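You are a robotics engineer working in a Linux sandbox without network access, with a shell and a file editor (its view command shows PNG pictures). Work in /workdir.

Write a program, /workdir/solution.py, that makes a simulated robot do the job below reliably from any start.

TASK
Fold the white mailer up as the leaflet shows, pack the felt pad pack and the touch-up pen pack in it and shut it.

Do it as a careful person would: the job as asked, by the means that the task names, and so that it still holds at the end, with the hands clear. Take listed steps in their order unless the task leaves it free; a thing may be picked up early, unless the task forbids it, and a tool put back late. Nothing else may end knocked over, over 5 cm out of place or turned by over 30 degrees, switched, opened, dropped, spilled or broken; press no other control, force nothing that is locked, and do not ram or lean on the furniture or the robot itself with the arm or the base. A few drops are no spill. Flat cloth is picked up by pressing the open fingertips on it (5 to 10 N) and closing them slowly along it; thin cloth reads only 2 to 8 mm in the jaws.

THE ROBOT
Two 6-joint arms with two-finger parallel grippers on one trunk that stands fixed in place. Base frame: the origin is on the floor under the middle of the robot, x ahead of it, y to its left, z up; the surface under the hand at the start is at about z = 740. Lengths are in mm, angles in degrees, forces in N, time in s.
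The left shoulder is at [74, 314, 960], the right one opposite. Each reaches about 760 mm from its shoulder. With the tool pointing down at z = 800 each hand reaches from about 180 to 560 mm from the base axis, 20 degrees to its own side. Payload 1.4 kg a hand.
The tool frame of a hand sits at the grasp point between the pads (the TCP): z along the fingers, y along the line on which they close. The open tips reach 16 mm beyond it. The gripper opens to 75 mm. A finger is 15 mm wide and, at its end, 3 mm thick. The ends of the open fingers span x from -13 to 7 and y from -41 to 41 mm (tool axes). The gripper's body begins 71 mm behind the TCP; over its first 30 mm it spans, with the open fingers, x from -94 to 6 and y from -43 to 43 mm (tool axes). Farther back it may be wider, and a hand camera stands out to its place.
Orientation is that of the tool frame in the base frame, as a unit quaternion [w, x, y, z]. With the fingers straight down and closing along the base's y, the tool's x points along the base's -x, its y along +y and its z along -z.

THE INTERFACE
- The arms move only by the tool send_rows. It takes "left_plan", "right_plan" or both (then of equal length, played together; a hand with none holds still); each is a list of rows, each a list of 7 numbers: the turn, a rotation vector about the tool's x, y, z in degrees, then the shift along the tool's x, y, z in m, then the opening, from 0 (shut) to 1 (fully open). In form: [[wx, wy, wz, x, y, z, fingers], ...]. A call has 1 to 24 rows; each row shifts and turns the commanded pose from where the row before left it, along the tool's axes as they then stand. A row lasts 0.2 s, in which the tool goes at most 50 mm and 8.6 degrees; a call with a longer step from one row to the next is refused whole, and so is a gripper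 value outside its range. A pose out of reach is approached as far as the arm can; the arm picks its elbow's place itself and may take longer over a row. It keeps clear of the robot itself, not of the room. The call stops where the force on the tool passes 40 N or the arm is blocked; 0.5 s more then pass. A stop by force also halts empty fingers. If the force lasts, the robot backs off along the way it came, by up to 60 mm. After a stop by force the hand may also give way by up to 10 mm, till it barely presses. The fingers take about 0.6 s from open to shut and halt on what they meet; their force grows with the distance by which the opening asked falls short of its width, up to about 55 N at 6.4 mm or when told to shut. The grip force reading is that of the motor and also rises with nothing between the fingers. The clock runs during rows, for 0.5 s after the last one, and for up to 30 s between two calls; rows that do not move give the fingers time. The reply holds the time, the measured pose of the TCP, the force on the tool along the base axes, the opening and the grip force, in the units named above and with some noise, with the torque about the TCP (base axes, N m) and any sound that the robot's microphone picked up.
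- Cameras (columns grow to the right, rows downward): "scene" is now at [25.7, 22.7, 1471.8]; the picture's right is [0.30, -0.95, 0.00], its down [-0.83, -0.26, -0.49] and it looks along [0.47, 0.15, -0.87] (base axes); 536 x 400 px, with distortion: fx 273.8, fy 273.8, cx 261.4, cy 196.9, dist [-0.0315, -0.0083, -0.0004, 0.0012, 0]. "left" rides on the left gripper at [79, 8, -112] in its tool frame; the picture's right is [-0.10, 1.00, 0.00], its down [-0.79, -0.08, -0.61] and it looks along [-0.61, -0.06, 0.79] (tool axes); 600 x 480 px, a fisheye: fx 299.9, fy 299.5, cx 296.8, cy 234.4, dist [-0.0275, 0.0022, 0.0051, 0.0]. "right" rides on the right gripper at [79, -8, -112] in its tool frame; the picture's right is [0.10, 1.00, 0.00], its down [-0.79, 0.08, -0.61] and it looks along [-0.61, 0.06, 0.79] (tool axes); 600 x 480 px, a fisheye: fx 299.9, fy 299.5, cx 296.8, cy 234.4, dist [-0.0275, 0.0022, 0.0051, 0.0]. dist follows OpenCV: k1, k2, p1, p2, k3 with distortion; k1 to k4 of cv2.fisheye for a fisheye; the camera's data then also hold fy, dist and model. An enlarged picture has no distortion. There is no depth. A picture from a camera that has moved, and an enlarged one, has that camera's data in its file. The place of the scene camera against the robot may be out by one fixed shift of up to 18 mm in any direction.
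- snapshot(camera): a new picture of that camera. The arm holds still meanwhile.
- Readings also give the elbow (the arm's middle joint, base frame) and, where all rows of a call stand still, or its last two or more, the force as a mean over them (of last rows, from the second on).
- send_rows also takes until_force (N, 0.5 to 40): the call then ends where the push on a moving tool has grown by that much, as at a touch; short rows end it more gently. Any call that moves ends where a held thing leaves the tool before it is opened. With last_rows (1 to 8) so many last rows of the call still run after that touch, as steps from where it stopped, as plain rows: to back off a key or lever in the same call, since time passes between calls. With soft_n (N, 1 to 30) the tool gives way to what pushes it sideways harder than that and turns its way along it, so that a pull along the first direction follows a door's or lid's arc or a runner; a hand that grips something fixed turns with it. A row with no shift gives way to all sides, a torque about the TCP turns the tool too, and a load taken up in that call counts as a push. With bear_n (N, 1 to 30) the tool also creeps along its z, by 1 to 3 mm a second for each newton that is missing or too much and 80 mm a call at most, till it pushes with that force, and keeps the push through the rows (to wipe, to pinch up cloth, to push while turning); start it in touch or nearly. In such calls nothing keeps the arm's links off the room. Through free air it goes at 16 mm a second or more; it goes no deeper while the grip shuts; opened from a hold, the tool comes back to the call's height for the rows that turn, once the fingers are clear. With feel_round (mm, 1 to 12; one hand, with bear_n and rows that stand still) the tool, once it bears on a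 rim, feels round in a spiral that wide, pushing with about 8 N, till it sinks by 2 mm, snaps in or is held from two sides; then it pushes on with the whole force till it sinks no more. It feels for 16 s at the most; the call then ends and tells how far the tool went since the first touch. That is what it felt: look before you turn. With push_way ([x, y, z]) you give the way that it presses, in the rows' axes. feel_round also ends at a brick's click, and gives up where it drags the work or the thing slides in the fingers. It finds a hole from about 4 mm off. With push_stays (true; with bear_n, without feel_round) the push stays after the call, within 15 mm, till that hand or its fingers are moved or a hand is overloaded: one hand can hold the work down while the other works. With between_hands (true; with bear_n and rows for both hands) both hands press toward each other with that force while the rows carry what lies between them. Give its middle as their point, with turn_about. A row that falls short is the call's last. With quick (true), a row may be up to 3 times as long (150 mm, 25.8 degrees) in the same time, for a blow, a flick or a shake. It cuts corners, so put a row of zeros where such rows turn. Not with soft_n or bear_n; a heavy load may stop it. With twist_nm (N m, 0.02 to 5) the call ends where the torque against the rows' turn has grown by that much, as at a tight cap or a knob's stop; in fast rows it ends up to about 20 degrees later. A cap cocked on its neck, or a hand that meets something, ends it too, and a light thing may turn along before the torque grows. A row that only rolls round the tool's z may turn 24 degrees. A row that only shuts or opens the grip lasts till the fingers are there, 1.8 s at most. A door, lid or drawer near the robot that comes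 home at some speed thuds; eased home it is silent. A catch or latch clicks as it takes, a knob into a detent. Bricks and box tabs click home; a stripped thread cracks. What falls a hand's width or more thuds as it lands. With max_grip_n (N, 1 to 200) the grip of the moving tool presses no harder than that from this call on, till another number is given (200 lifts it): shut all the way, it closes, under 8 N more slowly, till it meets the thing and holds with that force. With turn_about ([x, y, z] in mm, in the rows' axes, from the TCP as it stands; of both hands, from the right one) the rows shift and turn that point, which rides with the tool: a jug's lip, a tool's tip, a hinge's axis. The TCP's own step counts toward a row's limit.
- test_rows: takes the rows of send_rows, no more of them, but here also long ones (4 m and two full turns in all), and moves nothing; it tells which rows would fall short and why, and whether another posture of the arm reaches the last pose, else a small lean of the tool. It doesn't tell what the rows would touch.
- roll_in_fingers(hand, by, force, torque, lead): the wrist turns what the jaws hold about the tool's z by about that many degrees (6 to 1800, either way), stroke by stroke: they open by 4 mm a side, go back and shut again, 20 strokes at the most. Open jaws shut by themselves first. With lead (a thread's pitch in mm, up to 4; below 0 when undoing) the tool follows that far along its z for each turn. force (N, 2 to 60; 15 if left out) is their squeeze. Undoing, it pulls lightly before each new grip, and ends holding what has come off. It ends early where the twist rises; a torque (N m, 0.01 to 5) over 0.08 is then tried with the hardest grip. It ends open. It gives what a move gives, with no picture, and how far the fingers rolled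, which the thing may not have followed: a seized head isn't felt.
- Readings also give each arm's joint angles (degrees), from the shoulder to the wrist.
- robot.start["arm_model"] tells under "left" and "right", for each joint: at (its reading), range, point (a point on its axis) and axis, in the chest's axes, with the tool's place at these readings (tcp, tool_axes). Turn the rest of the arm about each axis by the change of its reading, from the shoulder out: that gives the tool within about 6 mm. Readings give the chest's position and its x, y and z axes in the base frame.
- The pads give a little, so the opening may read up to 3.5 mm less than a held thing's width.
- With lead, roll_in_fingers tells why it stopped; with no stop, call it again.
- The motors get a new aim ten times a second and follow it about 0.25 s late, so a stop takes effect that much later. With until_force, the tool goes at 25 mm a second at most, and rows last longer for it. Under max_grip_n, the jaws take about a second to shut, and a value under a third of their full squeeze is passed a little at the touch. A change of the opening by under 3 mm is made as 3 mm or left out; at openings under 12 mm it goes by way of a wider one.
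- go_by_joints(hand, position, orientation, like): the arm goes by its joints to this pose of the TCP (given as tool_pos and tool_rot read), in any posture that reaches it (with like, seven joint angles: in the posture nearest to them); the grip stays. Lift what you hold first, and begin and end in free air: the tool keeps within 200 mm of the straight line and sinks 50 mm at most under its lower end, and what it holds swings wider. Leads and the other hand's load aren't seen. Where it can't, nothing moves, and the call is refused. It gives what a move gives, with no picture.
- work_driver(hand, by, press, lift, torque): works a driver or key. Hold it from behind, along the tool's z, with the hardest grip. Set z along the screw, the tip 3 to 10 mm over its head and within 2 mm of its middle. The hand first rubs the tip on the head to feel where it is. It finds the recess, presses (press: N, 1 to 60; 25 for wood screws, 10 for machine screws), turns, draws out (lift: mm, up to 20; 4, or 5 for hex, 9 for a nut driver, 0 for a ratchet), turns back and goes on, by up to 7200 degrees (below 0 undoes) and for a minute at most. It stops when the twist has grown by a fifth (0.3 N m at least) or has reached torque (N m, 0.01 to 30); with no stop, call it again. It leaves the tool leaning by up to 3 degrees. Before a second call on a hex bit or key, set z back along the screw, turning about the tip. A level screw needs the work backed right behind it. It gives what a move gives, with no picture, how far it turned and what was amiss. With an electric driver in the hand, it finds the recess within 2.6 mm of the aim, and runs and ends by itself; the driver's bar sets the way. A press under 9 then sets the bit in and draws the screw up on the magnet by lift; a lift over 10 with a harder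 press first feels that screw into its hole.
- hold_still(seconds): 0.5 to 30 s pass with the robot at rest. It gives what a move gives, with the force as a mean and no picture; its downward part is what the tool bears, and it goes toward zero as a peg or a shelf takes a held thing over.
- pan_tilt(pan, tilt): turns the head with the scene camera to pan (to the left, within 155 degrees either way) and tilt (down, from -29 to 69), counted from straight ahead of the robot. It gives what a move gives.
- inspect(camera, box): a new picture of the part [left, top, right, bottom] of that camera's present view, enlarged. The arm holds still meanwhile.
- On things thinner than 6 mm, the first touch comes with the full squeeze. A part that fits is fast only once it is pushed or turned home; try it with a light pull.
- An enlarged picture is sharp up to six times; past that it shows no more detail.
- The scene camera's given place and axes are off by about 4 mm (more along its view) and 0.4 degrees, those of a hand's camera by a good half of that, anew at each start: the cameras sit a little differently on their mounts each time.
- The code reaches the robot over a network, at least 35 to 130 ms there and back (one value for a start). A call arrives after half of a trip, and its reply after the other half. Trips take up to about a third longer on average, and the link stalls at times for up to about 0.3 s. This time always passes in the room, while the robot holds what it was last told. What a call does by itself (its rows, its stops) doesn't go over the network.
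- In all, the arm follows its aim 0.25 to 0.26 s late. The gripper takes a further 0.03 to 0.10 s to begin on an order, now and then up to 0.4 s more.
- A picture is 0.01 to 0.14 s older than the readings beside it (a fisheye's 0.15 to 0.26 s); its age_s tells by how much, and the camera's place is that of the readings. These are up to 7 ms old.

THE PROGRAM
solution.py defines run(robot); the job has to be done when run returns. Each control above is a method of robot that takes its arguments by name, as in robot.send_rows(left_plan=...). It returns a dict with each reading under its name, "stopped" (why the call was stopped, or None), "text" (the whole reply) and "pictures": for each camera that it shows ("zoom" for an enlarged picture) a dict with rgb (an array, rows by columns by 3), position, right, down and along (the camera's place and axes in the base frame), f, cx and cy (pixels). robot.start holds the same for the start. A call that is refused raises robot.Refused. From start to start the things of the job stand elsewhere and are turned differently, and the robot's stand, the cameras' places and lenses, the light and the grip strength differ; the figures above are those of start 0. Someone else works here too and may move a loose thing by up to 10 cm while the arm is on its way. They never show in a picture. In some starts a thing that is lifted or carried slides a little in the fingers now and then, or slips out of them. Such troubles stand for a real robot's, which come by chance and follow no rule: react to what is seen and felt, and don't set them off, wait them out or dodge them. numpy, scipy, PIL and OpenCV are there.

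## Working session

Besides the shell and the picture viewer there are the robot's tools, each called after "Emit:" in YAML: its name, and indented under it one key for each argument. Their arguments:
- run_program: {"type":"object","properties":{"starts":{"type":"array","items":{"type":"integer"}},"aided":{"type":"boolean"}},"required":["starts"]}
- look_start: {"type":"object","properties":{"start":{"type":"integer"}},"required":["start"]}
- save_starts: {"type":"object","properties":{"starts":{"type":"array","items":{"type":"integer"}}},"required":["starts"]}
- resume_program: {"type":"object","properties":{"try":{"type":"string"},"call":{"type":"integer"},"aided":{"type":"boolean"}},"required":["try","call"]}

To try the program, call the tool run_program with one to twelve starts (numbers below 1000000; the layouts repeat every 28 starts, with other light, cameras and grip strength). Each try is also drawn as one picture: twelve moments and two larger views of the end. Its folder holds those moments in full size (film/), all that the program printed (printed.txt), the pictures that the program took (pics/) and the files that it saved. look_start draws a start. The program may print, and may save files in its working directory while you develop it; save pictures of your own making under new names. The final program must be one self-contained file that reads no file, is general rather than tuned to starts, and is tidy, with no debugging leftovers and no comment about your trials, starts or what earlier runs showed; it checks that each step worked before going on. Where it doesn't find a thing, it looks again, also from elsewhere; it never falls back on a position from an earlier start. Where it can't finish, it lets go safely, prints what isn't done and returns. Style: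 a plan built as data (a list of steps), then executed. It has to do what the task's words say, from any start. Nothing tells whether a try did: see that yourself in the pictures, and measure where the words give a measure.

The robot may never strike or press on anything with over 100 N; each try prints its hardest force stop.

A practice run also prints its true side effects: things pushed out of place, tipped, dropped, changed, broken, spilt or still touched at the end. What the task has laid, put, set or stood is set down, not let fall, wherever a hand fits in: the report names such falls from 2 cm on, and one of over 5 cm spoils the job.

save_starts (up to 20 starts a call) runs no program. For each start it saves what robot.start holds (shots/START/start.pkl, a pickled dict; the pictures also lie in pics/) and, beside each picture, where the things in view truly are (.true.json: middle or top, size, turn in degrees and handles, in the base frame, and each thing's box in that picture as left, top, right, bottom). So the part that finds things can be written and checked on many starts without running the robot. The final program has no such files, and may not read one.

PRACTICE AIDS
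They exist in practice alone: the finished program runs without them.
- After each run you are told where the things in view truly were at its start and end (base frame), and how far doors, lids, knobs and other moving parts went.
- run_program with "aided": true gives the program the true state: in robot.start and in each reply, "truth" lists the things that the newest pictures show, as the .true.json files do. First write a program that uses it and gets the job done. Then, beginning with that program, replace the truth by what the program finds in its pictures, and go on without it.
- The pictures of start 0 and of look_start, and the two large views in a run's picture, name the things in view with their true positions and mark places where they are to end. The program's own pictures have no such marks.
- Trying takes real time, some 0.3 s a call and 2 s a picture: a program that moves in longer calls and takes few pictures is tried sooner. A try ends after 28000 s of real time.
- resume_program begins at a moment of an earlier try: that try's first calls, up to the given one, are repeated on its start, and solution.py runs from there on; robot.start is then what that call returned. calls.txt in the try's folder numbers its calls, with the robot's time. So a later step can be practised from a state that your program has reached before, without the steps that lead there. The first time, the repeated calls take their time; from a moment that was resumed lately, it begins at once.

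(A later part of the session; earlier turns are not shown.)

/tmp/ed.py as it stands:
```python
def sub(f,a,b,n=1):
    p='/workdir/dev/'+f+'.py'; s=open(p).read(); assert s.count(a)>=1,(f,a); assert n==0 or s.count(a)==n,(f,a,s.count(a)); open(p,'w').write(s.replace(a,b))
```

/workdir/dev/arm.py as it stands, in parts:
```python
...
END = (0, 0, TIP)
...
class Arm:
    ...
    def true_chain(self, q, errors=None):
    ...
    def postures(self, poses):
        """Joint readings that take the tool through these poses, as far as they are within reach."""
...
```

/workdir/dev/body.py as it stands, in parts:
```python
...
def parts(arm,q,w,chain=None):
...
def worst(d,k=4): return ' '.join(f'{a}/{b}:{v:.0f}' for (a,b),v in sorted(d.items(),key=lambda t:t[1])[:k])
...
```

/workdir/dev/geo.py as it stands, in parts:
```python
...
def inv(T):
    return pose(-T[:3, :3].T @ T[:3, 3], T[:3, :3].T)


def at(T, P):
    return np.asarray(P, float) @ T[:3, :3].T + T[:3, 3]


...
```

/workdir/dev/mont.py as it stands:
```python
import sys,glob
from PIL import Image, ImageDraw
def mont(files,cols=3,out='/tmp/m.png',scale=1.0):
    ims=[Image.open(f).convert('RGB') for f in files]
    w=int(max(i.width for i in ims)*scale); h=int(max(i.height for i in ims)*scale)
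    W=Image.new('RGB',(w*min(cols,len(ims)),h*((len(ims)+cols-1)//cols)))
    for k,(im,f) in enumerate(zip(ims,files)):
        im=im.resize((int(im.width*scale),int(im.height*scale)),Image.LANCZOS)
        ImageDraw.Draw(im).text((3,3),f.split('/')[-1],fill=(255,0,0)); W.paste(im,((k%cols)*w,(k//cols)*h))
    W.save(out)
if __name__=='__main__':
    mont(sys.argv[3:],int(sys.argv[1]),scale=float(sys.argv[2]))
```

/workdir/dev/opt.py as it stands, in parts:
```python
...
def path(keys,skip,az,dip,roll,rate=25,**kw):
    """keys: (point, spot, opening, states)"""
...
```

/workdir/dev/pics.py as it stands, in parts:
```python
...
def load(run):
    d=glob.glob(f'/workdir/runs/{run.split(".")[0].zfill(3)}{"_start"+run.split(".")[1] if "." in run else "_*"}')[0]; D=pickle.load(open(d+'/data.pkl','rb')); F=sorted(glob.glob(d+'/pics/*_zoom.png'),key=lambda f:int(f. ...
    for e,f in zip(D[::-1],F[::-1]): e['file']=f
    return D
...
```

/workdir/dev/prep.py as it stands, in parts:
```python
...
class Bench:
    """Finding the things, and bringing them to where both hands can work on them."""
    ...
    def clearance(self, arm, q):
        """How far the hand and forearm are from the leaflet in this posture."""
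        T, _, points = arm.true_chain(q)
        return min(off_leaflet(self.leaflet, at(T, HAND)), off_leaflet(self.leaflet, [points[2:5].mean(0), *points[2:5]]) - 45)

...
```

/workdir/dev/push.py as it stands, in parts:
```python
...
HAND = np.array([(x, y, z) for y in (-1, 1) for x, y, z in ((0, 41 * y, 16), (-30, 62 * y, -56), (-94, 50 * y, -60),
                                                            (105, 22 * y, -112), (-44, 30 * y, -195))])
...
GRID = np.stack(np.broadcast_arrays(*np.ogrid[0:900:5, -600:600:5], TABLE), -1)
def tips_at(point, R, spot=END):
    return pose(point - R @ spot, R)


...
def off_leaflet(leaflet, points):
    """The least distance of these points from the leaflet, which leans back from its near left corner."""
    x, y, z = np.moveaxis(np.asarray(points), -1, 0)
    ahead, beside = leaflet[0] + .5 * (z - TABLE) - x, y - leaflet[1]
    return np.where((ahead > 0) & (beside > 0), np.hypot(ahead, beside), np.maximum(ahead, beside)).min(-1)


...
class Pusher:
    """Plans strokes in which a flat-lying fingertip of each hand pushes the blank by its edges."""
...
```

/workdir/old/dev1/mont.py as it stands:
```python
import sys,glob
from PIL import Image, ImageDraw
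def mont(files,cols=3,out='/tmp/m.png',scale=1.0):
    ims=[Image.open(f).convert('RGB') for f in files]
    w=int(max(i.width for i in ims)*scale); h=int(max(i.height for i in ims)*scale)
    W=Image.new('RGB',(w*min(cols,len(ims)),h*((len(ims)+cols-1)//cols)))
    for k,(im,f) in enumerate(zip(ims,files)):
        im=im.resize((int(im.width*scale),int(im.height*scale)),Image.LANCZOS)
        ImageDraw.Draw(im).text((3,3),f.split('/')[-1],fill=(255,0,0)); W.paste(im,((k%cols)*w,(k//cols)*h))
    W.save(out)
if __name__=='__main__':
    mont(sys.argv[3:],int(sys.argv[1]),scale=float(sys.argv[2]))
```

```bash
cd /workdir; cat dev/prep.py
```

```text
# ---------------------------------------------------------------- the work
MIRROR = np.diag([1., -1, 1, 1])
GRASP_HEIGHT = 8
SIGHTS = [(-70, 130, 130, 50, 80, 0), (-20, 110, 90, 85, 55, 0), (-30, 100, 80, 80, 50, 70),
          (-70, 110, 80, 20, 55, 0), (-50, 110, 80, 50, 55, -60)]


def lowest(R, opening):
    """The corner of the fingertips that is lowest in this orientation."""
    corners = np.array([[x, y, TIP] for x in (-6, 6) for y in (-opening / 2, opening / 2)])
    height = corners @ R[2]
    return corners[height < height.min() + .01].mean(0)


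def grasps(pack, dip, offset=0.):
    """The two poses that take a pack by its long sides, with the fingers leaning only along it."""
    return [tips_at([*at(pack, -way * offset * X)[:2], TABLE + GRASP_HEIGHT], tool(heading(pack) + 90 - 90 * way, dip))
            for way in (1, -1)]


def carried(start, end, spin, n=7):
    """Poses from start to the place end, turned by spin about the upright on the way."""
    return [pose(start[:3, 3] + (end - start[:3, 3]) * t, rot(Z, spin * t) @ start[:3, :3])
            for t in np.linspace(0, 1, n)]


class Bench:
    """Finding the things, and bringing them to where both hands can work on them."""

    def __init__(self, robot):
        self.rig = Rig(robot)
        self.left, self.right = self.rig.left, self.rig.right
        self.eyes = self.box = self.place = self.edge = None
        self.leaflet = np.array([490., -100])
        self.packs, self.taken, self.calibrations = {}, {}, 0

    def other(self, arm):
        return self.left if arm is self.right else self.right

    def move(self, paths, **options):
        stopped = self.rig.move(paths, **options)
        if stopped:
            raise Trouble(stopped)

    def go(self, arm, *waypoints, **options):
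        self.move({arm: list(waypoints)}, **options)

    def clearance(self, arm, q):
        """How far the hand and forearm are from the leaflet in this posture."""
        T, _, points = arm.true_chain(q)
        return min(off_leaflet(self.leaflet, at(T, HAND)), off_leaflet(self.leaflet, [points[2:5].mean(0), *points[2:5]]) - 45)

    def ease(self, arm, poses):
        """The least margin to the joints' stops (degrees) and the leaflet (mm) at these poses; -1 if out of reach."""
        margins = [min(arm.margin(q), self.clearance(arm, q) - 10) for q in arm.postures(poses)]
        return min(margins) if len(margins) == len(poses) else -1

    def free_route(self, arm, goal):
        """Joint readings through which the arm gets to this pose, if need be by way of places nearer the robot."""
        drawn = [pose([min(T[0, 3], 390), T[1, 3], max(T[2, 3], 860)], T[:3, :3]) for T in (arm.goal, goal)]
        first, second, end = ([*arm.postures([T])] for T in (*drawn, goal))
        if not end:
            raise Trouble(f'the {arm.name} arm does not reach {goal[:3, 3].round()}')

        def room(route):
            steps = [q for a, b in zip([arm.goal_q, *route], route) for q in np.linspace(a, b, 12)]
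            return [min(self.clearance(arm, q), at(arm.true_chain(q)[0], HAND)[:, 2].min() - TABLE) for q in steps]
        for route in (end, second + end, first + end, first + second + end):
            rooms = room(route)
            if min(rooms) > min(30, rooms[0] - 4, rooms[-1] - 4):
                return route
        raise Trouble(f'the {arm.name} arm finds no free way')

    def travel(self, goals, **options):
        stopped = self.rig.travel({arm: self.free_route(arm, T) for arm, T in goals.items()}, **options)
        if stopped:
            raise Trouble(stopped)

    def clear_view(self, *arms, aside=420):
        self.travel({arm: pose([250, arm.side * aside, 950], DOWN) for arm in arms or (self.left, self.right)})

    def find_blank(self, level=False):
        for aside in (None, 420, 520):
            if aside:
                self.clear_view(aside=aside)
            self.box = self.eyes.blank(level)
            if self.box is not None:
                return
        raise Trouble('the flat mailer is not to be seen')

    def survey(self):
        self.clear_view()
        self.eyes = Eyes(self.rig)
        self.find_blank(level=True)
        view = self.eyes.wide()
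        self.edge = spot_table_edge(view)
        self.leaflet = spot_leaflet(view, self.box, self.edge)
        if self.leaflet is None:
            self.leaflet = np.array([2000., -2000])
        self.choose_place()

    def choose_place(self):
        """The work place: on the table, within reach of both hands, and clear of the leaflet."""
        self.place = on_table(np.median([self.edge + 128, 434, self.leaflet[0] - 100]), max(20, self.leaflet[1] + 168))

    def sight(self, arm, wide=False):
        """Learn from the flat blank in the hand's camera where the hand truly is."""
        pic = self.rig.snapshot(arm)
        if not arm.sightings:
            arm.mount = fit_mount([pic], arm.mount)
        for tilt in [(0, 0, 0), *np.r_[np.eye(3), -np.eye(3)] * 5][:7 if wide else 1]:
            guess = nudge(arm.now, [0, 0, 0, *tilt])
            camera, _, count, share = fit_flat(pic, lambda x: (nudge(guess, x) @ arm.mount, self.box),
                                               np.array([8, 8, 8, 4, 4, 4.]), (40, 25, 14, 8, 4, 3, 3)[0 if wide else 3:])
            if share > .75 and count > 60:
                arm.learn(camera)
                return True
        return False

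    def calibrate(self):
        """Show each hand's camera the blank from five postures."""
        kept = {arm: (list(arm.sightings), arm.errors) for arm in (self.left, self.right)}
        blank = self.box
        middle = np.clip(blank[:3, 3], [390, -40, 0], [450, 90, FLOOR])
        self.move({arm: [OPENING] for arm in kept})
        for x, y, z, azimuth, dip, roll in SIGHTS:
            self.travel({arm: pose(middle + [x, arm.side * y, z], tool(-arm.side * azimuth, dip, -arm.side * roll))
                         for arm in kept})
            self.move({arm: [None] for arm in kept}, rest=1)
            for arm in kept:
                self.sight(arm, wide=len(arm.sightings) < 4)
        self.clear_view()
        self.find_blank()
        shift = np.abs(at(self.box, EDGE_POINT) - at(blank, EDGE_POINT)).max()
        if shift > 2 or any(len(arm.sightings) < len(old) + 4 for arm, (old, _) in kept.items()):
            for arm in kept:
                (arm.sightings, arm.errors), arm.local = kept[arm], np.zeros(6)
            raise Trouble('the hand cameras did not see the mailer lying still')
        self.calibrations += 1

    def find_pack(self, name, arm):
        pack = spot_pack(self.eyes.wide(), name)
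        for aside in (420, 520, 320):
            if pack is None:
                self.clear_view(aside=aside)
                pack = spot_pack(self.eyes.wide(), name)
            for each in (arm, self.other(arm)):
                if pack is None:
                    pack = self.pack_in_hand_view(each, name)
        if pack is None:
            raise Trouble(f'the {name} is not to be seen')
        self.packs[name] = pack
        return pack

    def pack_in_hand_view(self, arm, name):
        pic = self.rig.snapshot(arm)
        return spot_pack(View(pic, arm.now @ arm.mount), name)

    def best_way(self, arm, ways):
        """Of these lists of poses, the first that stays well off the joints' stops and the leaflet, or the best."""
        best = (3, None)
        for way in ways:
            ease = self.ease(arm, [raised(way[0], 70), *way, raised(way[-1], 70)])
            best = max(best, (ease, way), key=lambda option: option[0])
            if ease > 18:
                break
        return best[1]

    def pull_in(self, arm, pack):
        """Draw a pack that lies too far off toward the shoulder, with the fingertips on its top."""
        away = unit((pack[:3, 3] - arm.points[0]) * [1, 1, 0])
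        R = tool(np.degrees(np.arctan2(away[1], away[0])), 46)
        T = tips_at([*pack[:2, 3], TABLE + 17], R, lowest(R, 0))
        self.travel({arm: nudge(T, [*away[:2] * -40, 70, 0, 0, 0])})
        self.go(arm, (raised(T, 25), 16))
        near = pose(-away * 90) @ T
        self.go(arm, T, [0, 0, -5], (near, list(-2 * away - 5 * Z)), [0, 0, 0], raised(near, 70), speed=8)

    def take(self, arm, name, ways):
        """Grip a pack. ways(pack) lists ways to carry it, each beginning with a grasp; the one chosen is returned."""
        pack, width = self.find_pack(name, arm), PACKS[name][1]
        for _ in range(6):
            way = self.best_way(arm, ways(pack))
            if way is None:
                self.pull_in(arm, pack)
                seen = None
            else:
                self.travel({arm: raised(way[0], 70)})
                self.go(arm, OPENING, rest=1)
                seen = self.pack_in_hand_view(arm, name)
            if seen is None:
                self.clear_view(arm)
                pack = self.find_pack(name, arm)
                continue
            swing = wrap(2 * (heading(seen) - heading(pack))) / 2
            if np.linalg.norm(gap(pack, seen)[0]) < 15 and abs(swing) < 8:
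                break
            pack = seen
        else:
            raise Trouble(f'the {name} cannot be reached')
        self.log('seen %s' % np.r_[gap(pack, seen)[0][:2], swing])
        grasp = slid(pack, [*gap(pack, seen)[0][:2], swing]) @ inv(pack) @ way[0]
        self.go(arm, raised(grasp, 26), speed=8, rest=1)
        still = self.pack_in_hand_view(arm, name)
        self.log('still %s' % (still is not None and gap(seen, still)[0][:2]))
        if still is None or np.linalg.norm(gap(seen, still)[0]) < 12:
            self.go(arm, min(OPENING, width + 26), grasp, speed=8, rest=1)
            if gap(grasp, arm.now)[0][2] < 5:
                self.set_grip(arm, 0)
        self.log('gripped')
        if abs(arm.width - width) > 6:
            self.release(arm, OPENING)
            raise Trouble(f'the fingers missed the {name}')
        self.taken[arm] = grasp
        return [grasp, *way[1:]]

    def set_grip(self, arm, opening):
        """Shut the fingers gently on a pack or open them, in one step: an opening near its width would crush it."""
        arm.grip = opening
        self.taken.pop(arm, None)
        self.go(arm, None, rest=3 if opening else 6, max_grip_n=10)

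    def carry(self, arm, name, *poses, speed=14):
        self.go(arm, *poses, speed=speed, spin=5, rest=1, carrying=True)
        if arm.width < PACKS[name][1] - 6:
            raise Trouble(f'the {name} slipped out of the fingers')

    def release(self, arm, opening):
        self.set_grip(arm, opening)
        self.go(arm, (raised(arm.goal, 70), [0, 0, 0]), speed=10, max_grip_n=200)

    def put_back(self, arm):
        """Set a pack that is still in the hand down where it was taken."""
        self.go(arm, raised(arm.goal, max(0, TABLE + 100 - at(arm.goal, END)[2])), speed=10)
        self.travel({arm: raised(self.taken[arm], 95)})
        self.go(arm, self.taken[arm], speed=8, rest=1)
        self.release(arm, OPENING)

    def parked(self, name):
        """Whether a pack lies clear of the room that the hands and the mailer need, and within easy reach."""
        if name not in self.packs:
            return False
        x, y, _ = at(self.packs[name], CUBE * PACKS[name]).T
        return np.abs(y - self.place[1, 3]).min() > 335 and x.mean() < 500

    def park(self, name, arm):
        """Set a pack aside, carrying it just over the table."""
        self.find_pack(name, arm)
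        if self.parked(name):
            return
        beyond = max(arm.side * self.place[1, 3] + 405, (at(self.box, EDGE_POINT)[:, 1] * arm.side).max() + 65)
        spot = np.array([self.place[0, 3] - 20, arm.side * min(beyond, 485), 0])

        def ways(pack):
            for spin, dip in itertools.product((0, 35, -35, 70, -70), (90, 75, 60)):
                for grasp in grasps(pack, dip):
                    yield carried(grasp, spot + grasp[:3, 3] * Z + rot(Z, spin) @ gap(pack, grasp)[0] * (X + Y), spin)
        way = self.take(arm, name, ways)
        self.carry(arm, name, *[raised(T, 14) for T in way])
        self.carry(arm, name, (way[-1], [0, 0, -2]), speed=4)
        self.log('down')
        self.release(arm, min(OPENING, PACKS[name][1] + 20))
        self.clear_view(arm)
        self.find_pack(name, arm)

    def shove(self, paths):
        """Skim the fingertips over the table, a step at a time, and lift them as soon as one of them sticks."""
        stopped = self.rig.move({arm: [raised(path[0], 8), (path[0], [0, 0, -1.5])] for arm, path in paths.items()}, speed=8)
        for k in range(1, len(paths[self.left])):
            if stopped or any(np.linalg.norm(at(arm.goal, END) - at(arm.now, END)) > 9 for arm in paths):
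                break
            ways = {arm: unit(gap(*path[k - 1:k + 1])[0]) for arm, path in paths.items()}
            stopped = self.rig.move({arm: [(paths[arm][k], list(.8 * ways[arm] - 1.5 * Z))] for arm in paths}, speed=7)
        self.log('stroke %d of %d' % (k, len(paths[self.left]) - 1))
        back = {arm: pose(at(arm.now, END) - at(arm.goal, END) - 3 * unit(gap(*path[k - 1:k + 1])[0])) @ arm.goal for arm, path in paths.items()}
        self.rig.move({arm: [([0, 0, 0], raised(T, 4)), raised(T, 60)] for arm, T in back.items()}, speed=14)

    def in_place(self):
        d, w = gap(self.box, self.place)
        return abs(d[0]) < 10 and -14 < d[1] < 9 and abs(w[2]) < 3

    def slide_blank(self):
        """Slide and turn the flat blank to its place between a fingertip of each hand, stroke by stroke."""
        pusher = Pusher((self.left, self.right), self.edge, self.leaflet, self.packs)
        for _ in range(24):
            self.find_blank()
            if self.in_place():
                return
            paths, blank = pusher.plan(self.box, self.place), self.box
            self.travel({arm: raised(path[0], 50) for arm, path in paths.items()})
            self.move({arm: [0] for arm in paths})
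            if not any([self.sight(arm) for arm in paths]):
                self.find_blank()
                if np.abs(at(self.box, EDGE_POINT) - at(blank, EDGE_POINT)).max() > 8:
                    continue
                self.travel({arm: raised(path[0], 50) for arm, path in paths.items()})
            self.shove(paths)
        raise Trouble('the mailer does not follow the fingers')
```

```bash
cd /workdir; sed -n '/slide the mailer/,/calibrate the arms there/p' runs/106_start31/log.txt | cut -c1-170; head -12 runs/106_start31/log.txt | grep edge; sed -n '/raise the front wall try 0/,/raise the front wall try 1/p' runs/106_start41/log.txt | cut -c1-170;  sed -n '/pack the felt pad pack try 0/,/try 1/p' runs/106_start41/log.txt | cut -c1-170; cat dev/push.py
```

```text
== slide the mailer between the hands try 0 (4) call 46
  blank [483.1 -16.6] -0.8
  sight left True [-0.   1.2  0.3] [ 0.1 -0.3  0.1]
  sight right True [-1.9 -1.7  0. ] [ 0.1 -0.1 -0.3]
  67 stroke 14 of 14: @502,86,742 y-6 | l[162 219  -2]w0 r[  16 -115    1]w0
  blank [495.3  84. ] -6.2
    71 {'the right forearm leant on something, up to 8 N': ''} None
  sight left True [-0.6 -0.2  0.7] [-0.4  0.2  0.4]
  sight right True [-0.2 -0.2  1.2] [ 0.  -0.1 -0.2]
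    75 {'the right forearm leant on something, up to 16 N': ''} stopped in row 6 (right hand): the arm was blocked; the commanded pose is now the measured one
  75 stroke 1 of 7:  | l[-78 151  23]w0 r[  73 -184   29]w0
  blank [495.3  84. ] -6.2
  sight left True [ 0.2 -1.6  0.4] [-0.2 -0.  -0.1]
  sight right True [ 0.2 -1.6 -0.8] [-0.1  0.1 -0.2]
    85 {'the right forearm leant on something, up to 15 N': ''} stopped in row 7 (right hand): the arm was blocked; the commanded pose is now the measured one
  85 stroke 1 of 7:  | l[ 30 229  20]w0 r[  72 -184   24]w0
  blank [495.3  84. ] -6.2
  sight left True [-0.3 -1.3  0.1] [-0.2 -0.   0.1]
  sight right True [0.  0.2 0.1] [-0. -0. -0.]
    95 {'the right forearm leant on something, up to 13 N': ''} None
  104 stroke 9 of 9: @465,93,742 y-25 | l[ 14 215   0]w0 r[ -48 -191    1]w0
  blank [456.8  90.4] -25.2
  sight left True [-0.3  1.4 -0.5] [-0.  -0.1  0.2]
  sight right True [-0.4  1.  -0.1] [ 0.  -0.2  0.2]
  124 stroke 11 of 11: @459,25,742 y-1 | l[-114   22    2]w0 r[258 -47   0]w0
  blank [451.6  23.3] -1.4
  sight left True [-1.  -1.3  0.5] [ 0.1  0.1 -0.1]
  sight right True [-0.8 -0.3 -0.8] [ 0.   0.2 -0.1]
  137 stroke 4 of 4: @443,27,742 y6 | l[ 14 192   0]w0 r[ -73 -148    1]w0
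  blank [435.5  25.4] 6.1
  sight left True [-0.2 -0.7  0.4] [ 0.  -0.3 -0.1]
  sight right True [-0.3  0.6  0. ] [ 0.  -0.  -0.1]
  149 stroke 3 of 3: @443,22,742 y2 | l[234  55  -1]w0 r[ -94 -133    0]w0
  blank [435.7  20.1] 1.3
== calibrate the arms there try 0 (5) call 152
  edge 250.0 leaflet [ 534.2 -251. ] place [434.  20.]
== raise the front wall try 0 (6) call 112
  sight right True [-0.4 -0.9 -0.7] [-0.2 -0.  -0. ]
  117 held:  | l[ 98 -12  -2]w0
  118 look [437.3  92.7] 1.5 q0.83 
  120 pushed tip [-28.9 -50.1   7.8] F[-8. -1.  3.]: @441,104,742 | r[-66 -45   6]w75
  124 edge tip [-29.2 -48.8  18.7] F[-4. -2. -1.]: back=3 @442,104,745 t3 | r[-67 -43  17]w75
  126 V: back=18 front=6 lid=4 @446,105,766 t23 | r[-53 -45  77]w75
  128 off: back=2 @441,104,743 t2 | r[-82 -38  35]w75
  129 in:  | r[-83 -48  22]w56
  132 pinch: back=4 @442,104,745 t4 | r[-25 -49 122]w0
  134 V:  | r[ 45 -49 144]w0
  141 up:  | r[-42 -51  36]w0
  143 held: @441,104,741 t0 | l[18 49  0]w0
  144 look [437.4  92.2] 1.7 q0.92 back=5
  149 look [437.4  92. ] 1.7 q0.92 back=5
== raise the front wall try 1 (6) call 149
== pack the felt pad pack try 0 (22) call 398
  felt pad pack [ 413.  -312.8] 120
  406 seen [-3.  -0.9 -1.5]: li=99 | r[ -37 -382   78]w75
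  408 still [48.  39.2]:  | r[ -39 -383   34]w75
  408 gripped:  | r[ -39 -383   34]w75
  411 trouble the fingers missed the felt pad pack:  | r[ -39 -382  103]w75
  412 look [443.8  86.4] -1.3 q0.90 
== pack the felt pad pack try 1 (22) call 412


# ---------------------------------------------------------------- pushing the flat blank about
HAND = np.array([(x, y, z) for y in (-1, 1) for x, y, z in ((0, 41 * y, 16), (-30, 62 * y, -56), (-94, 50 * y, -60),
                                                            (105, 22 * y, -112), (-44, 30 * y, -195))])
# The middle of the blank's weight, and how far that spreads. Places in the table's plane are complex numbers.
HUB, GYRATION = 38., 130.
OUTLINE = EDGE_POINT[::6] @ [1, 1j, 0] - HUB
# Places on the cut edges with room for a fingertip, and the way in which it pushes there.
RIMS, PUSHES = np.array([(x - HUB + side * y * 1j, u + side * v * 1j) for side in (1, -1) for x, y, u, v in (
    (47.5, 185, -1, 0), (-47.5, 185, 1, 0), (30, 213, 0, -1), (-25, 213, 0, -1), (-77, 136.6, 0, -1),
    (77, 136.6, 0, -1), (-109.4, 72, 1, 0), (-109.4, 30, 1, 0), (169, 130.3, 0, -1), (193, 106, -.94, -.33),
    (144, 124, .55, -.83), (228, 77, 0, -1), (259.8, 35, -1, 0))]).T
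GRID = np.stack(np.broadcast_arrays(*np.ogrid[0:900:5, -600:600:5], TABLE), -1)


def tips_at(point, R, spot=END):
    return pose(point - R @ spot, R)


def raised(T, height):
    return pose([0, 0, height]) @ T


def off_leaflet(leaflet, points):
    """The least distance of these points from the leaflet, which leans back from its near left corner."""
    x, y, z = np.moveaxis(np.asarray(points), -1, 0)
    ahead, beside = leaflet[0] + .5 * (z - TABLE) - x, y - leaflet[1]
    return np.where((ahead > 0) & (beside > 0), np.hypot(ahead, beside), np.maximum(ahead, beside)).min(-1)


def cells(places):
    """The indices of these places in GRID."""
    return np.clip(places.real / 5 + .5, 0, 179).astype(int), np.clip(places.imag / 5 + 120.5, 0, 239).astype(int)


def in_plane(blank):
    """Where the blank's hub is, and its turn."""
    return at(blank, HUB * X) @ [1, 1j, 0], blank[:3, 0] @ [1, 1j, 0]


def two_finger_moves():
    """For two places on the edge, the slides and turns that pushes there bring about without any friction."""
    twists = unit(np.c_[PUSHES.real, PUSHES.imag, (RIMS.conj() * PUSHES).imag / GYRATION])
    for i, j in itertools.permutations(range(len(RIMS)), 2):
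        line = (RIMS[j] - RIMS[i]) / abs(RIMS[j] - RIMS[i])
        jammed = min((line / PUSHES[i]).real, -(line / PUSHES[j]).real) > .65 or twists[i] @ twists[j] < -.8
        for share in () if jammed else (.08, .25, .42, .58, .75, .92):
            yield (i, j), unit(share * twists[i] + (1 - share) * twists[j])


class Pusher:
    """Plans strokes in which a flat-lying fingertip of each hand pushes the blank by its edges."""
    STEP, STEPS = 8., 18

    def __init__(self, arms, edge, leaflet, packs):
        self.arms, self.edge, self.leaflet = arms, edge, leaflet
        self.pairs, twists = map(np.array, zip(*two_finger_moves()))
        self.turns = np.exp(1j * np.outer(twists[:, 2] * self.STEP / GYRATION, np.arange(self.STEPS + 1)))
        slides = (twists @ [self.STEP, self.STEP * 1j, 0])[:, None] * (self.turns[:, 1:] + self.turns[:, :-1]) / 2
        self.hubs = np.c_[np.zeros(len(slides)), slides.cumsum(1)]
        self.used = np.zeros((len(RIMS),) * 2)
        self.tools = {arm: np.array([tool(-azimuth * arm.side, 33, -90 * arm.side) for azimuth in (40, 60, 80, 100)])
                      for arm in arms}
        self.charts = {arm: np.array([self.chart(arm, R) for R in self.tools[arm]]) for arm in arms}
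        packs = [(np.abs(at(inv(T), GRID)[..., :2]) - PACKS[name][:2] / 2).max(-1) for name, T in packs.items()]
        self.free = np.min([off_leaflet(leaflet, GRID[..., None, :]), *packs, GRID[..., 0] - 65], axis=0)

    def chart(self, arm, R):
        """Where on the table the fingertip can lie in this orientation."""
        hand = GRID[..., None, :] + (HAND - END) @ R.T
        x, y, _ = np.moveaxis(GRID + R @ [-44, 0, -182] - arm.points[0], -1, 0)
        reach, swing = np.hypot(x, y), arm.side * wrap(np.degrees(np.arctan2(R[1, 2], R[0, 2]) - np.arctan2(y, x)))
        return ((reach > 250) & (reach < np.interp(swing, [-120, -60, -20], [455, 530, 555])) & (swing > -120)
                & (swing < 25) & (GRID[..., 0] > self.edge + 8) & (hand[..., 0].min(-1) > 168)
                & (off_leaflet(self.leaflet, hand) > 20))

    def room(self, hubs, turns):
        """How far the blank in these poses is from the leaflet, the packs, the robot and the table's edge."""
        outlines = np.asarray(hubs)[..., None] + np.multiply.outer(turns, OUTLINE)
        return np.minimum(self.free[cells(outlines)].min(-1), np.real(hubs) - self.edge - 60)

    def follow(self, arm, hubs, turns, rims):
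        """For each route of the blank: the hand's best orientation, its fingertip's places, and which it can take.
        The first place is where the fingertip is set down."""
        ways, tools = turns * PUSHES[rims, None], self.tools[arm]
        slant = ways / np.exp(1j * np.arctan2(tools[:, 1, 2], tools[:, 0, 2]))[:, None, None]
        tips = hubs + turns * RIMS[rims, None] - ways * (6 * np.abs(slant.imag) + .5 * slant.real)
        tips = np.concatenate([(tips - 12 * ways)[..., :1], tips], -1)
        free = self.charts[arm][(np.arange(len(tools))[:, None, None], *cells(tips))]
        free[..., 1:] &= slant.real > -.2
        best = free.cumprod(-1).sum(-1).argmax(0), np.arange(len(rims))
        return tools[best[0]], tips[best], free[best]

    def strokes(self, hub, turn_, enough):
        """The moves that can be made from this pose: their pairs of places, the blank's poses along them,
        how many steps each can have, and each hand's orientation and places."""
        left, right = (self.follow(arm, hub, np.array([[turn_]]), np.arange(len(RIMS)))[2].all(1) for arm in self.arms)
        open_ = left[self.pairs[:, 0]] & right[self.pairs[:, 1]]
        pairs, hubs, turns = self.pairs[open_], hub + turn_ * self.hubs[open_], turn_ * self.turns[open_]
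        hands = left, right = [self.follow(arm, hubs, turns, rims) for arm, rims in zip(self.arms, pairs.T)]
        free = left[2] & right[2] & (left[1].imag > right[1].imag + 50)
        free[:, 1:] &= self.room(hubs, turns) > enough
        return pairs, hubs, turns, free.cumprod(1).sum(1) - 2, hands

    def plan(self, blank, goal):
        """Each hand's poses for the first of the fewest strokes that lead the blank to the goal.
        Places at which the fingers have pushed before count as dearer, so a stroke that fails is not repeated."""
        start, (goal_hub, goal_turn) = in_plane(blank), in_plane(goal)
        enough = min(25, self.room(*start) - 3, self.room(goal_hub, goal_turn) - 3)
        queue, seen, best, count = [(0, 0, 0, start, None)], set(), (np.inf, None), itertools.count(1)
        for _ in range(400):
            if not queue or best[0] <= 6:
                break
            _, _, cost, here, first = heapq.heappop(queue)
            pairs, hubs, turns, steps, hands = self.strokes(*here, enough)
            moves, lengths = np.nonzero(np.arange(self.STEPS) < steps[:, None])
            hubs, turns = hubs[moves, lengths + 1] - goal_hub, turns[moves, lengths + 1]
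            offs = np.c_[hubs.real, hubs.imag, np.angle(turns / goal_turn) * GYRATION]
            rests = np.linalg.norm(offs * [1, 1, 1.3], axis=1)
            costs = cost + 1 + lengths / 30 + (0 if first else .6 * self.used[tuple(pairs[moves].T)])
            order = np.argsort(costs + rests / 40)
            for k in order[np.sort(np.unique((offs[order] / 14).round() @ [1, 1e3, 1e6], return_index=True)[1])]:
                cell, stroke = tuple((offs[k] / 14).round()), first or (pairs[moves[k]], hands, moves[k], lengths[k] + 3)
                if rests[k] < best[0] > 6:
                    best = rests[k], stroke
                if cell not in seen:
                    seen.add(cell)
                    heapq.heappush(queue, (costs[k] + rests[k] / 40, next(count), costs[k], (hubs[k] + goal_hub, turns[k]), stroke))
        if best[1] is None:
            raise Trouble('the mailer lies out of reach')
        pair, hands, move, length = best[1]
        self.used[tuple(pair)] += 1
        return {arm: [tips_at([tip.real, tip.imag, FLOOR + 1], tools[move]) for tip in tips[move, :length]]
                for arm, (tools, tips, _) in zip(self.arms, hands)}
```

```bash
cd /workdir/runs/106_start31; sed -n 66,80p calls.txt | cut -c1-220; ls pics | sed -n 1,200p | tr '\n' ' ' | cut -c1-1500; ls film
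```

```text
66 94.0 s send_rows
67 95.1 s send_rows
68 96.8 s send_rows
69 96.9 s snapshot
70 97.5 s inspect
71 106.2 s send_rows
72 107.1 s send_rows
73 107.2 s snapshot
74 107.6 s snapshot
75 109.7 s send_rows
76 111.3 s send_rows
77 111.5 s snapshot
78 112.0 s inspect
79 117.6 s send_rows
80 118.5 s go_by_joints
000_left.json 000_left.png 000_right.json 000_right.png 000_scene.json 000_scene.png 004_scene.json 004_scene.png 005_scene.json 005_scene.png 006_zoom.json 006_zoom.png 007_scene.json 007_scene.png 012_left.json 012_left.png 013_right.json 013_right.png 016_left.json 016_left.png 017_right.json 017_right.png 021_left.json 021_left.png 022_right.json 022_right.png 026_left.json 026_left.png 027_right.json 027_right.png 031_left.json 031_left.png 032_right.json 032_right.png 035_scene.json 035_scene.png 036_zoom.json 036_zoom.png 037_scene.json 037_scene.png 038_scene.json 038_scene.png 039_scene.json 039_scene.png 043_left.json 043_left.png 045_left.json 045_left.png 056_scene.json 056_scene.png 057_scene.json 057_scene.png 058_zoom.json 058_zoom.png 062_left.json 062_left.png 063_right.json 063_right.png 083_scene.json 083_scene.png 084_zoom.json 084_zoom.png 088_left.json 088_left.png 089_right.json 089_right.png 092_scene.json 092_scene.png 093_zoom.json 093_zoom.png 099_left.json 099_left.png 100_right.json 100_right.png 104_scene.json 104_scene.png 105_zoom.json 105_zoom.png 111_left.json 111_left.png 112_right.json 112_right.png 126_scene.json 126_scene.png 127_zoom.json 127_zoom.png 132_left.json 132_left.png 133_right.json 133_right.png 148_scene.json 148_scene.png 149_zoom.json 149_zoom.png 153_left.json 153_left.png 154_right.json 154_right.png 162_scene.json 162_scene.png 163_zoom.json 163_zoom.png 168_left.json 168_left.png 169_right.json 169_right.png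 175_scene.j
00_0s.png
01_31s.png
02_58s.png
03_125s.png
04_175s.png
05_261s.png
06_385s.png
07_482s.png
08_621s.png
09_862s.png
10_1036s.png
11_1247s.png
```

```bash
cd /workdir/runs/106_start31; python -c "
import sys; sys.path.insert(0,'/workdir/dev')
from mont import mont
mont(['pics/004_scene.png','pics/092_scene.png','pics/104_scene.png','film/03_125s.png'],2,scale=.95)"; cat /workdir/dev/body.py | head -60; grep -n "def spot_leaflet" -A32 /workdir/dev/see.py
```

```text
"""Offline design tool: convex parts of the arms, clearances, drawing."""
import numpy as np, cv2
from scipy.spatial import ConvexHull,cKDTree
from geo import *
def cube(x,y,z): return np.array(list(itertools.product(x,y,z)),float)
def cyl(a,b,r,n=10):
    a,b=np.array(a,float),np.array(b,float); d=unit(b-a); u=unit(np.cross(d,[.3,.5,.8])); v=np.cross(d,u)
    ring=np.array([u*np.cos(t)+v*np.sin(t) for t in np.arange(n)*2*np.pi/n])*r/np.cos(np.pi/n)**.5
    return np.r_[a+ring,b+ring]
class Hull:
    def __init__(s,V):
        h=ConvexHull(V); s.V=V; eq=np.unique(h.equations.round(4),axis=0); s.N,s.d=eq[:,:3],eq[:,3]
        s.faces=[]
        for n,d in zip(s.N,s.d):
            P=V[np.abs(V@n+d)<.05]
            if len(P)<3: continue
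            c=P.mean(0); u=unit(P[0]-c); v=np.cross(n,u); s.faces.append((P[np.argsort(np.arctan2((P-c)@v,(P-c)@u))],n))
        pts=[V]
        for P,n in s.faces:
            for a,b in zip(P,np.roll(P,-1,0)):
                k=int(np.linalg.norm(a-b)/6)+1; pts.append(a+(b-a)*np.arange(k)[:,None]/k)
        s.P=np.unique(np.concatenate(pts).round(1),axis=0); s.tree=cKDTree(s.P); s.c=V.mean(0); s.r=np.linalg.norm(V-s.c,axis=1).max()
    def sd(s,P): return (P@s.N.T+s.d).max(1)
def finger(sg):
    m=np.array([1,sg,1])
    a=np.array([[6,0,16],[-6,0,16],[6,3,16],[-6,3,16],[6,0,-20],[-30,0,-20],[6,10,-20],[-12,15,-20],[-30,5,-20]],float)
    b=np.array([[6,0,-20],[-30,0,-20],[6,10,-20],[-12,15,-20],[-30,5,-20],[6,0,-56],[6,22,-56],[-30,26,-56],[-86,0,-52],[-86,12,-56]],float)
    return Hull(a*m),Hull(b*m),Hull(cube((-90,6),(0,26),(-54,-71))*m)
FING={s:finger(s) for s in(1,-1)}
BODY=Hull(cube((-94,6),(-43,43),(-71,-90))); MOT=Hull(cyl((-44,0,-90),(-44,0,-195),29)); LUG=Hull(cube((-90,-70),(-14,14),(-88,-112)))
CAM={s:Hull(np.r_[(cube((-12,12),(-12,12),(-22,2))@rot([0,1,0],-38).T)+[79,8*s,-112]]) for s in(1,-1)}
STALK={s:Hull(cyl((-15,0,-122),(85,8*s,-122),6,4)) for s in(1,-1)}
M5=Hull(cyl((0,0,30),(0,0,97),30)); BR=Hull(cube((-30,70),(-32,32),(22,45))); J4=Hull(cube((40,100),(-34,34),(-30,40)))
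_c={}
def bar(L,r):
    k=(round(L),r)
    if k not in _c: _c[k]=Hull(cyl((0,0,0),(0,0,k[0]),r,8))
    return _c[k]
def frame(p,z,x=(.3,.5,.8)):
    z=unit(z); y=unit(np.cross(z,x)); return pose(p,np.c_[np.cross(y,z),y,z])
def parts(arm,q,w,chain=None):
    T,ax,pt=(chain or arm.true_chain)(q); s=arm.side; out=[]
    for sg in(1,-1):
        F=T@pose([0,sg*w/2,0])
        out+=[(n+'+-'[sg<0],h,F) for n,h in zip(('tip','finger','carriage'),FING[sg])]
    out+=[('body',BODY,T),('motor',MOT,T),('lug',LUG,T),('cam',CAM[s],T),('stalk',STALK[s],T)]
    W=at(T,[-44,0,-166]); F=frame(W,pt[4]-W,pt[3]-W)
    out+=[('m5',M5,F),('bracket',BR,F),('j4',J4,F)]
    d=pt[3]-pt[2]; d-=ax[2]*(d@ax[2]); up=unit(np.cross(ax[2],d)); up*=np.sign(up@(pt[2]-pt[1])); e=pt[3]-d+up*60
    for n,a,b,r in(('fore',pt[3],e,36),('upper',pt[2],pt[1],45)): out.append((n,bar(np.linalg.norm(b-a),r),frame(a,b-a)))
    return out
def slab(name):
    o=PANELS[name][3]; o=o.astype('f4')
    lo,hi=o.min(0),o.max(0); G=np.array([(x,y) for x in np.arange(lo[0]+1,hi[0],5) for y in np.arange(lo[1]+1,hi[1],5) if cv2.pointPolygonTest(o,(float(x),float(y)),False)>0]).reshape(-1,2)
    E=np.concatenate([a+(b-a)*np.arange(int(np.linalg.norm(a-b)/2)+1)[:,None]/(int(np.linalg.norm(a-b)/2)+1) for a,b in zip(o,np.roll(o,-1,0))])
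    P=np.r_[G,E]; return np.c_[P,np.zeros(len(P))],Hull(np.r_[np.c_[o,np.full(len(o),1.5)],np.c_[o,np.full(len(o),-1.5)]].astype(float))
SLAB={n:slab(n) for n in PANELS}
def vs_box(ps,B,folds,lim=25):
    out={}
    for n,T in panel_poses(B,folds).items():
133:def spot_leaflet(view, blank, edge):
134-    """The near left corner of the leaflet's stand, or None."""
135-    chart, x, y = view.from_above((view.b > 1.3) & (view.b > 1.45 * view.r), TABLE, 3.)
136-    chart = (chart > .5) & (x[:, None] > edge + 150) & (x[:, None] < edge + 500) & (y < 100) & (y > -400)
137-    covered = np.zeros(chart.shape, 'u1')
138-    for panel in PANELS.values():
139-        outline = at(blank, np.c_[panel[3], np.zeros(len(panel[3]))])[:, :2]
140-        cv2.fillPoly(covered, [((outline - [x[0], y[0]]) / 3)[:, ::-1].round().astype('i4')], 1)
141-    chart = cv2.morphologyEx(chart.astype('u1'), cv2.MORPH_CLOSE, np.ones((3, 3))) > cv2.dilate(covered, np.ones((7, 7)))
142-    _, labels, stats, _ = cv2.connectedComponentsWithStats(cv2.morphologyEx(chart.astype('u1'), cv2.MORPH_OPEN, np.ones((5, 5))))
143-    if len(stats) < 2 or stats[1:, 4].max() < 600:
144-        return None
145-    i, j = np.nonzero(labels == 1 + stats[1:, 4].argmax())
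146-    near = np.percentile(x[i], 1)
147-    return np.array([near, np.percentile(y[j][x[i] < near + 50], 99.5)])
```

View /tmp/m.png

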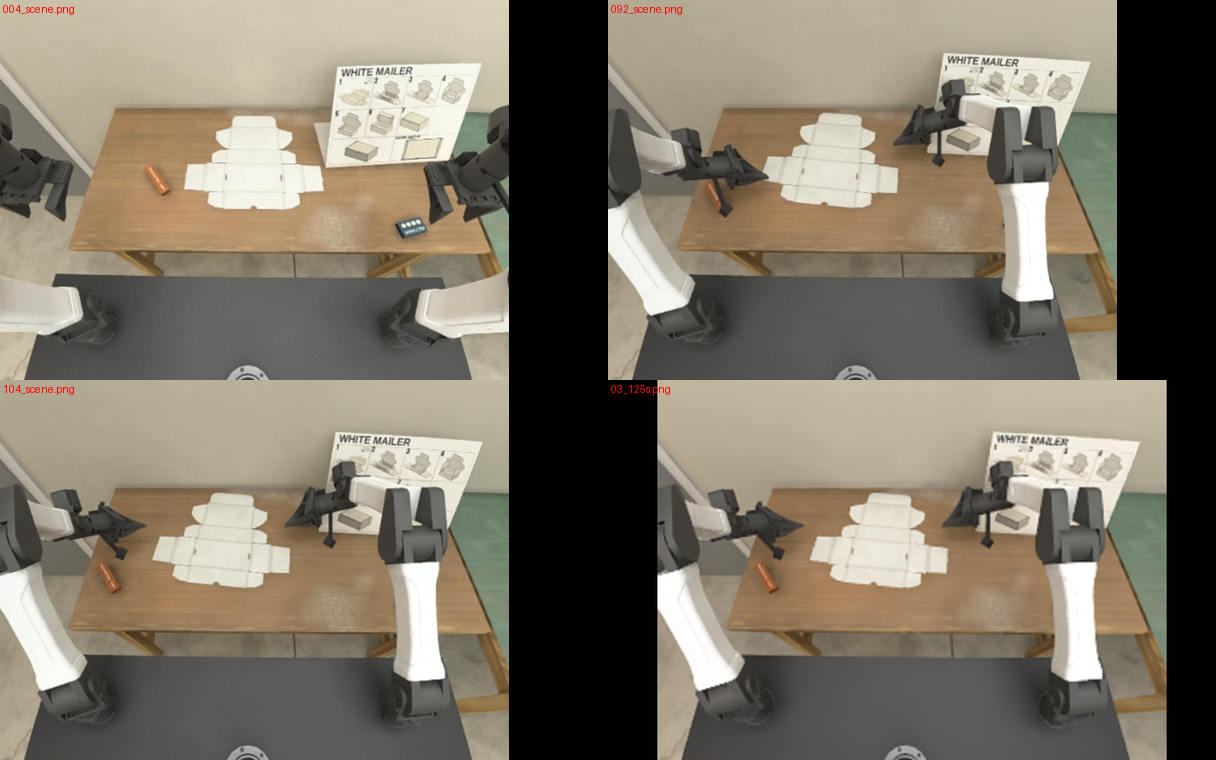

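```bash
cd /workdir/dev; cat lib.py; sed -n 1,57p psim.py
```

```text
import sys,os; sys.path.insert(0,'/workdir/dev')
exec(''.join(open(f'/workdir/dev/{n}.py').read() for n in('geo','arm','flat','see','track','dbg','push','prep','ops','main')))
"""psim.py first last [x:code]: the pusher against a quasi-static model of the blank"""
import sys,pickle,time,numpy as np,cv2
opt=lambda k,d:([v[2:] for v in sys.argv[1:] if v[:2]==k+':']+[d])[0]
src=''.join(open(f'/workdir/dev/{n}.py').read() for n in('geo','arm','flat','see','track','push','prep'))
for r in [v[2:] for v in sys.argv if v[:2]=='r:']:
    a,b=r.split('=>'); assert a in src,a; src=src.replace(a,b)
exec(src)
np.set_printoptions(precision=0,suppress=True,linewidth=170)
LAY=[(430,108,20,310,643,-119),(536,90,-128,298,628,-191),(459,115,-117,244,589,-134),(493,-23,0,260,547,-257),(325,6,114,198,532,-170),(442,63,112,302,586,-191),(451,-29,6,302,640,-148),
(500,93,-148,310,658,-113),(369,-83,20,260,542,-209),(407,14,124,260,598,-134),(417,124,-113,198,544,-107),(437,23,26,242,595,-116),(402,39,-20,246,487,-182),(462,65,11,268,601,-77)]
m=np.zeros((700,700),'u1')
for p in PANELS.values(): cv2.fillPoly(m,[((p[3]+300)[:,::-1]*16).round().astype('i4')],1,shift=4)
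m=cv2.morphologyEx(m,cv2.MORPH_CLOSE,np.ones((5,5)))
SD=cv2.GaussianBlur(cv2.distanceTransform(1-m,2,5)-cv2.distanceTransform(m,2,5),(0,0),1); GX,GY=np.gradient(SD)
MU=float(opt('m',.25)); V=opt('v',0)
def simulate(B,paths,rng):
    P={a:np.array([at(T,END) for T in p])+[*rng.normal(0,1.5,2),0] for a,p in paths.items()}
    for a in P: P[a][1:]-=unit(P[a][-1]-P[a][-2]+1e-9)*1.5
    off=[a for a in P if SD[tuple(np.clip(at(inv(B),P[a][0])[:2]+300,0,699).astype(int))]<2]
    for k in range(1,len(next(iter(P.values())))):
        for t in np.arange(6):
            C=[]
            for a in P:
                if a in off: continue
                p=at(inv(B),P[a][k-1]+(P[a][k]-P[a][k-1])*t/6); v=B[:3,:3].T@(P[a][k]-P[a][k-1])/6; i=tuple(np.clip(p[:2]+300,0,699).round().astype(int))
                n=-unit(np.array([GX[i],GY[i],1e-9])); d=SD[i]-4
                if d<-9: return B
                if d<3:
                    c=p+n*SD[i]-HUB*X; tt=np.cross(Z,n); J=[np.array([f[0],f[1],np.cross(c,f)[2]/GYRATION]) for f in(n,tt)]; C.append((J,v@n-d*(1 if d>0 else .5),v@tt,[0,0]))
            w=np.zeros(3)
            for _ in range(25 if C else 0):
                for J,vn,vt,l in C:
                    new=np.clip(l[0]+(vn-J[0]@w)/(J[0]@J[0]),0,30); w+=J[0]*(new-l[0]); l[0]=new
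                    new=np.clip(l[1]+(vt-J[1]@w)/(J[1]@J[1]),-MU*l[0],MU*l[0]); w+=J[1]*(new-l[1]); l[1]=new
            B=B@pose(HUB*X)@on_table(*w[:2],np.degrees(w[2]/GYRATION),0)@pose(-HUB*X)
    return B
class Robot: start=pickle.load(open('/workdir/shots/6/start.pkl','rb'))
a=[int(v) for v in sys.argv[1:] if ':' not in v]; out=[]
for case in range(a[0],a[1]):
    rng=np.random.default_rng(case); x,y,yaw,edge,lx,ly=LAY[case%14]
    job=Bench(Robot); job.edge,job.leaflet=edge,np.array([lx,ly],float); job.true=on_table(x,y,yaw)
    while case>=14:
        job.true=on_table(edge+rng.uniform(110,245),rng.uniform(-85,125),rng.uniform(-180,180))
        if off_leaflet(job.leaflet,at(job.true,EDGE_POINT))>25 and at(job.true,EDGE_POINT)[:,0].min()>edge-75: break
    job.choose_place(); px,py=job.place[:2,3]; E=at(job.true,EDGE_POINT)[:,1]
    job.packs={'felt pad pack':on_table(px-20,-min(max(405-py,-E.min()+65),485),40,748),'pen pack':on_table(px-20,min(max(py+405,E.max()+65),485),70,748)}
    n=[0]; worst=[99]
    def find(): job.box=slid(job.true,[*rng.normal(0,.5,2),0])
    def shove(paths):
        n[0]+=1; job.true=simulate(job.true,paths,rng); worst[0]=min(worst[0],off_leaflet(job.leaflet,at(job.true,EDGE_POINT)))
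        if V: print('  ',*[at(inv(job.box)@p[1],END)[:2] for p in paths.values()],len(paths[job.left])-2,'->',job.true[:2,3],round(heading(job.true)))
    job.find_blank,job.shove=find,shove; job.travel=job.move=lambda *a,**k:0; job.sight=lambda a:True; t=time.time(); ok=''
    if V: print(job.true[:2,3],round(heading(job.true)),'place',job.place[:2,3],'edge',edge,'leaflet',job.leaflet)
    try: job.slide_blank()
    except Trouble as e: ok='FAIL'+str(e)[11:14]
    out.append(n[0]); print(f'{case}:{n[0]}{ok}'+(f'(leaf {worst[0]:.0f})' if worst[0]<10 else ''),end=' ',flush=True)
print('| mean %.1f'%np.mean(out))
```

```bash
cd /workdir/dev; cat > /tmp/ch.py <<'E'
import sys; sys.path.insert(0,'/workdir/dev')
from lib import *
import body
class Robot: start=pickle.load(open('/workdir/shots/6/start.pkl','rb'))
job=Bench(Robot); arm=job.right
for leaf in ([534.,-251],[487.,-182],[601.,-77],[544.,-107]):
    leaf=np.array(leaf); P=Pusher((job.left,job.right),230,leaf,{})
    for k,R in enumerate(P.tools[arm]):
        ch=P.charts[arm][k]; edge=ch&~(cv2.erode(ch.astype('u1'),np.ones((3,3)))>0); worst=(99,)
        for g in GRID[edge][::6]:
            q=list(arm.postures([tips_at(g+[0,0,2],R)]))
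            if not q: continue
            for n,h,T in body.parts(arm,q[0],0):
                d=off_leaflet(leaf,at(T,h.V))
                if d<worst[0]: worst=(round(d),n,g[:2],round(job.clearance(arm,q[0])))
        print(leaf,k,ch.sum(),worst)
T,ax,pt=arm.true_chain(arm.q); print(at(inv(T),pt))
E
OMP_NUM_THREADS=1 python /tmp/ch.py
```

```text
[ 534. -251.] 0 7403 (-8, 'bracket', array([ 670., -100.]), -130)
[ 534. -251.] 1 6563 (-22, 'm5', array([ 590., -105.]), -131)
[ 534. -251.] 2 5274 (-45, 'm5', array([ 525., -125.]), -111)
[ 534. -251.] 3 3959 (-63, 'm5', array([ 470., -145.]), -88)
[ 487. -182.] 0 5974 (0, 'm5', array([630., -25.]), -55)
[ 487. -182.] 1 5282 (-30, 'bracket', array([565., -35.]), -61)
[ 487. -182.] 2 4084 (-30, 'bracket', array([500., -35.]), -44)
[ 487. -182.] 3 3185 (-49, 'm5', array([410., -85.]), -28)
[601. -77.] 0 7791 (9, 'body', array([635.,  75.]), 8)
[601. -77.] 1 6838 (8, 'body', array([590.,  75.]), -14)
[601. -77.] 2 5523 (14, 'body', array([530.,  60.]), -32)
[601. -77.] 3 4209 (-2, 'm5', array([ 470., -125.]), -88)
[ 544. -107.] 0 6659 (5, 'bracket', array([650.,  45.]), -23)
[ 544. -107.] 1 5940 (-8, 'bracket', array([600.,  55.]), -35)
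[ 544. -107.] 2 4791 (-22, 'bracket', array([540.,  40.]), -52)
[ 544. -107.] 3 3698 (-33, 'm5', array([465.,   0.]), -72)
[[ 238.1 -167.5   37.2]
 [ 222.8 -158.2   -4.7]
 [ 172.8 -127.2 -262. ]
 [ -43.8    0.3 -240.3]
 [ -78.1   20.  -166.3]
 [ -44.    -0.  -131. ]]
```

```bash
cd /workdir/dev; python - <<'E'
import sys; sys.path.insert(0,'/tmp')
from ed import sub
sub('push',"""# The middle of the blank's weight""","""WRIST_MOTOR = [(-130, 0, -150), (-120, 0, -200)]
# The middle of the blank's weight""")
sub('push',"(HAND - END) @ R.T","(np.r_[HAND, WRIST_MOTOR] - END) @ R.T")
E
sed -i 's/leaf=np.array(leaf); /leaf=job.leaflet=np.array(leaf); /' /tmp/ch.py; OMP_NUM_THREADS=1 python /tmp/ch.py | head -16; (OMP_NUM_THREADS=1 python psim.py 0 35 > /tmp/p1.txt & OMP_NUM_THREADS=1 python psim.py 35 70 > /tmp/p2.txt; wait); cat /tmp/p1.txt /tmp/p2.txt
```

```text
[ 534. -251.] 0 7127 (17, 'body', array([580., -90.]), 31)
[ 534. -251.] 1 6237 (13, 'body', array([515., -95.]), 30)
[ 534. -251.] 2 4980 (18, 'm5', array([ 455., -100.]), 39)
[ 534. -251.] 3 3767 (-8, 'm5', array([ 410., -120.]), 18)
[ 487. -182.] 0 5639 (9, 'body', array([520., -30.]), 22)
[ 487. -182.] 1 4927 (9, 'body', array([465., -35.]), 21)
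[ 487. -182.] 2 3774 (21, 'body', array([405., -50.]), 27)
[ 487. -182.] 3 2983 (-4, 'm5', array([ 360., -100.]), 21)
[601. -77.] 0 7791 (9, 'body', array([635.,  75.]), 22)
[601. -77.] 1 6824 (17, 'body', array([570.,  70.]), 21)
[601. -77.] 2 5508 (21, 'm5', array([ 500., -290.]), 25)
[601. -77.] 3 4209 (-2, 'm5', array([ 470., -125.]), 23)
[ 544. -107.] 0 6529 (10, 'body', array([575.,  45.]), 22)
[ 544. -107.] 1 5759 (14, 'body', array([525.,  50.]), 31)
[ 544. -107.] 2 4599 (20, 'm5', array([ 445., -250.]), 23)
[ 544. -107.] 3 3584 (-4, 'm5', array([ 415., -300.]), 21)
0:2 1:4 2:4 3:5 4:4 5:3 6:1 7:5 8:3 9:3 10:6 11:1 12:3 13:2 14:4 15:2 16:5 17:4 18:4 19:4 20:3 21:6 22:6 23:2 24:3 25:4 26:5 27:3 28:6 29:1 30:3 31:3 32:3 33:7 34:5 | mean 3.7
35:3 36:1 37:2 38:7 39:3 40:9 41:3 42:5 43:7 44:2 45:4 46:5 47:4 48:2 49:7 50:4 51:3 52:2 53:6 54:8 55:2 56:4 57:3 58:4 59:4 60:2 61:5 62:5 63:5 64:6 65:2 66:4 67:5 68:5 69:4 | mean 4.2
```

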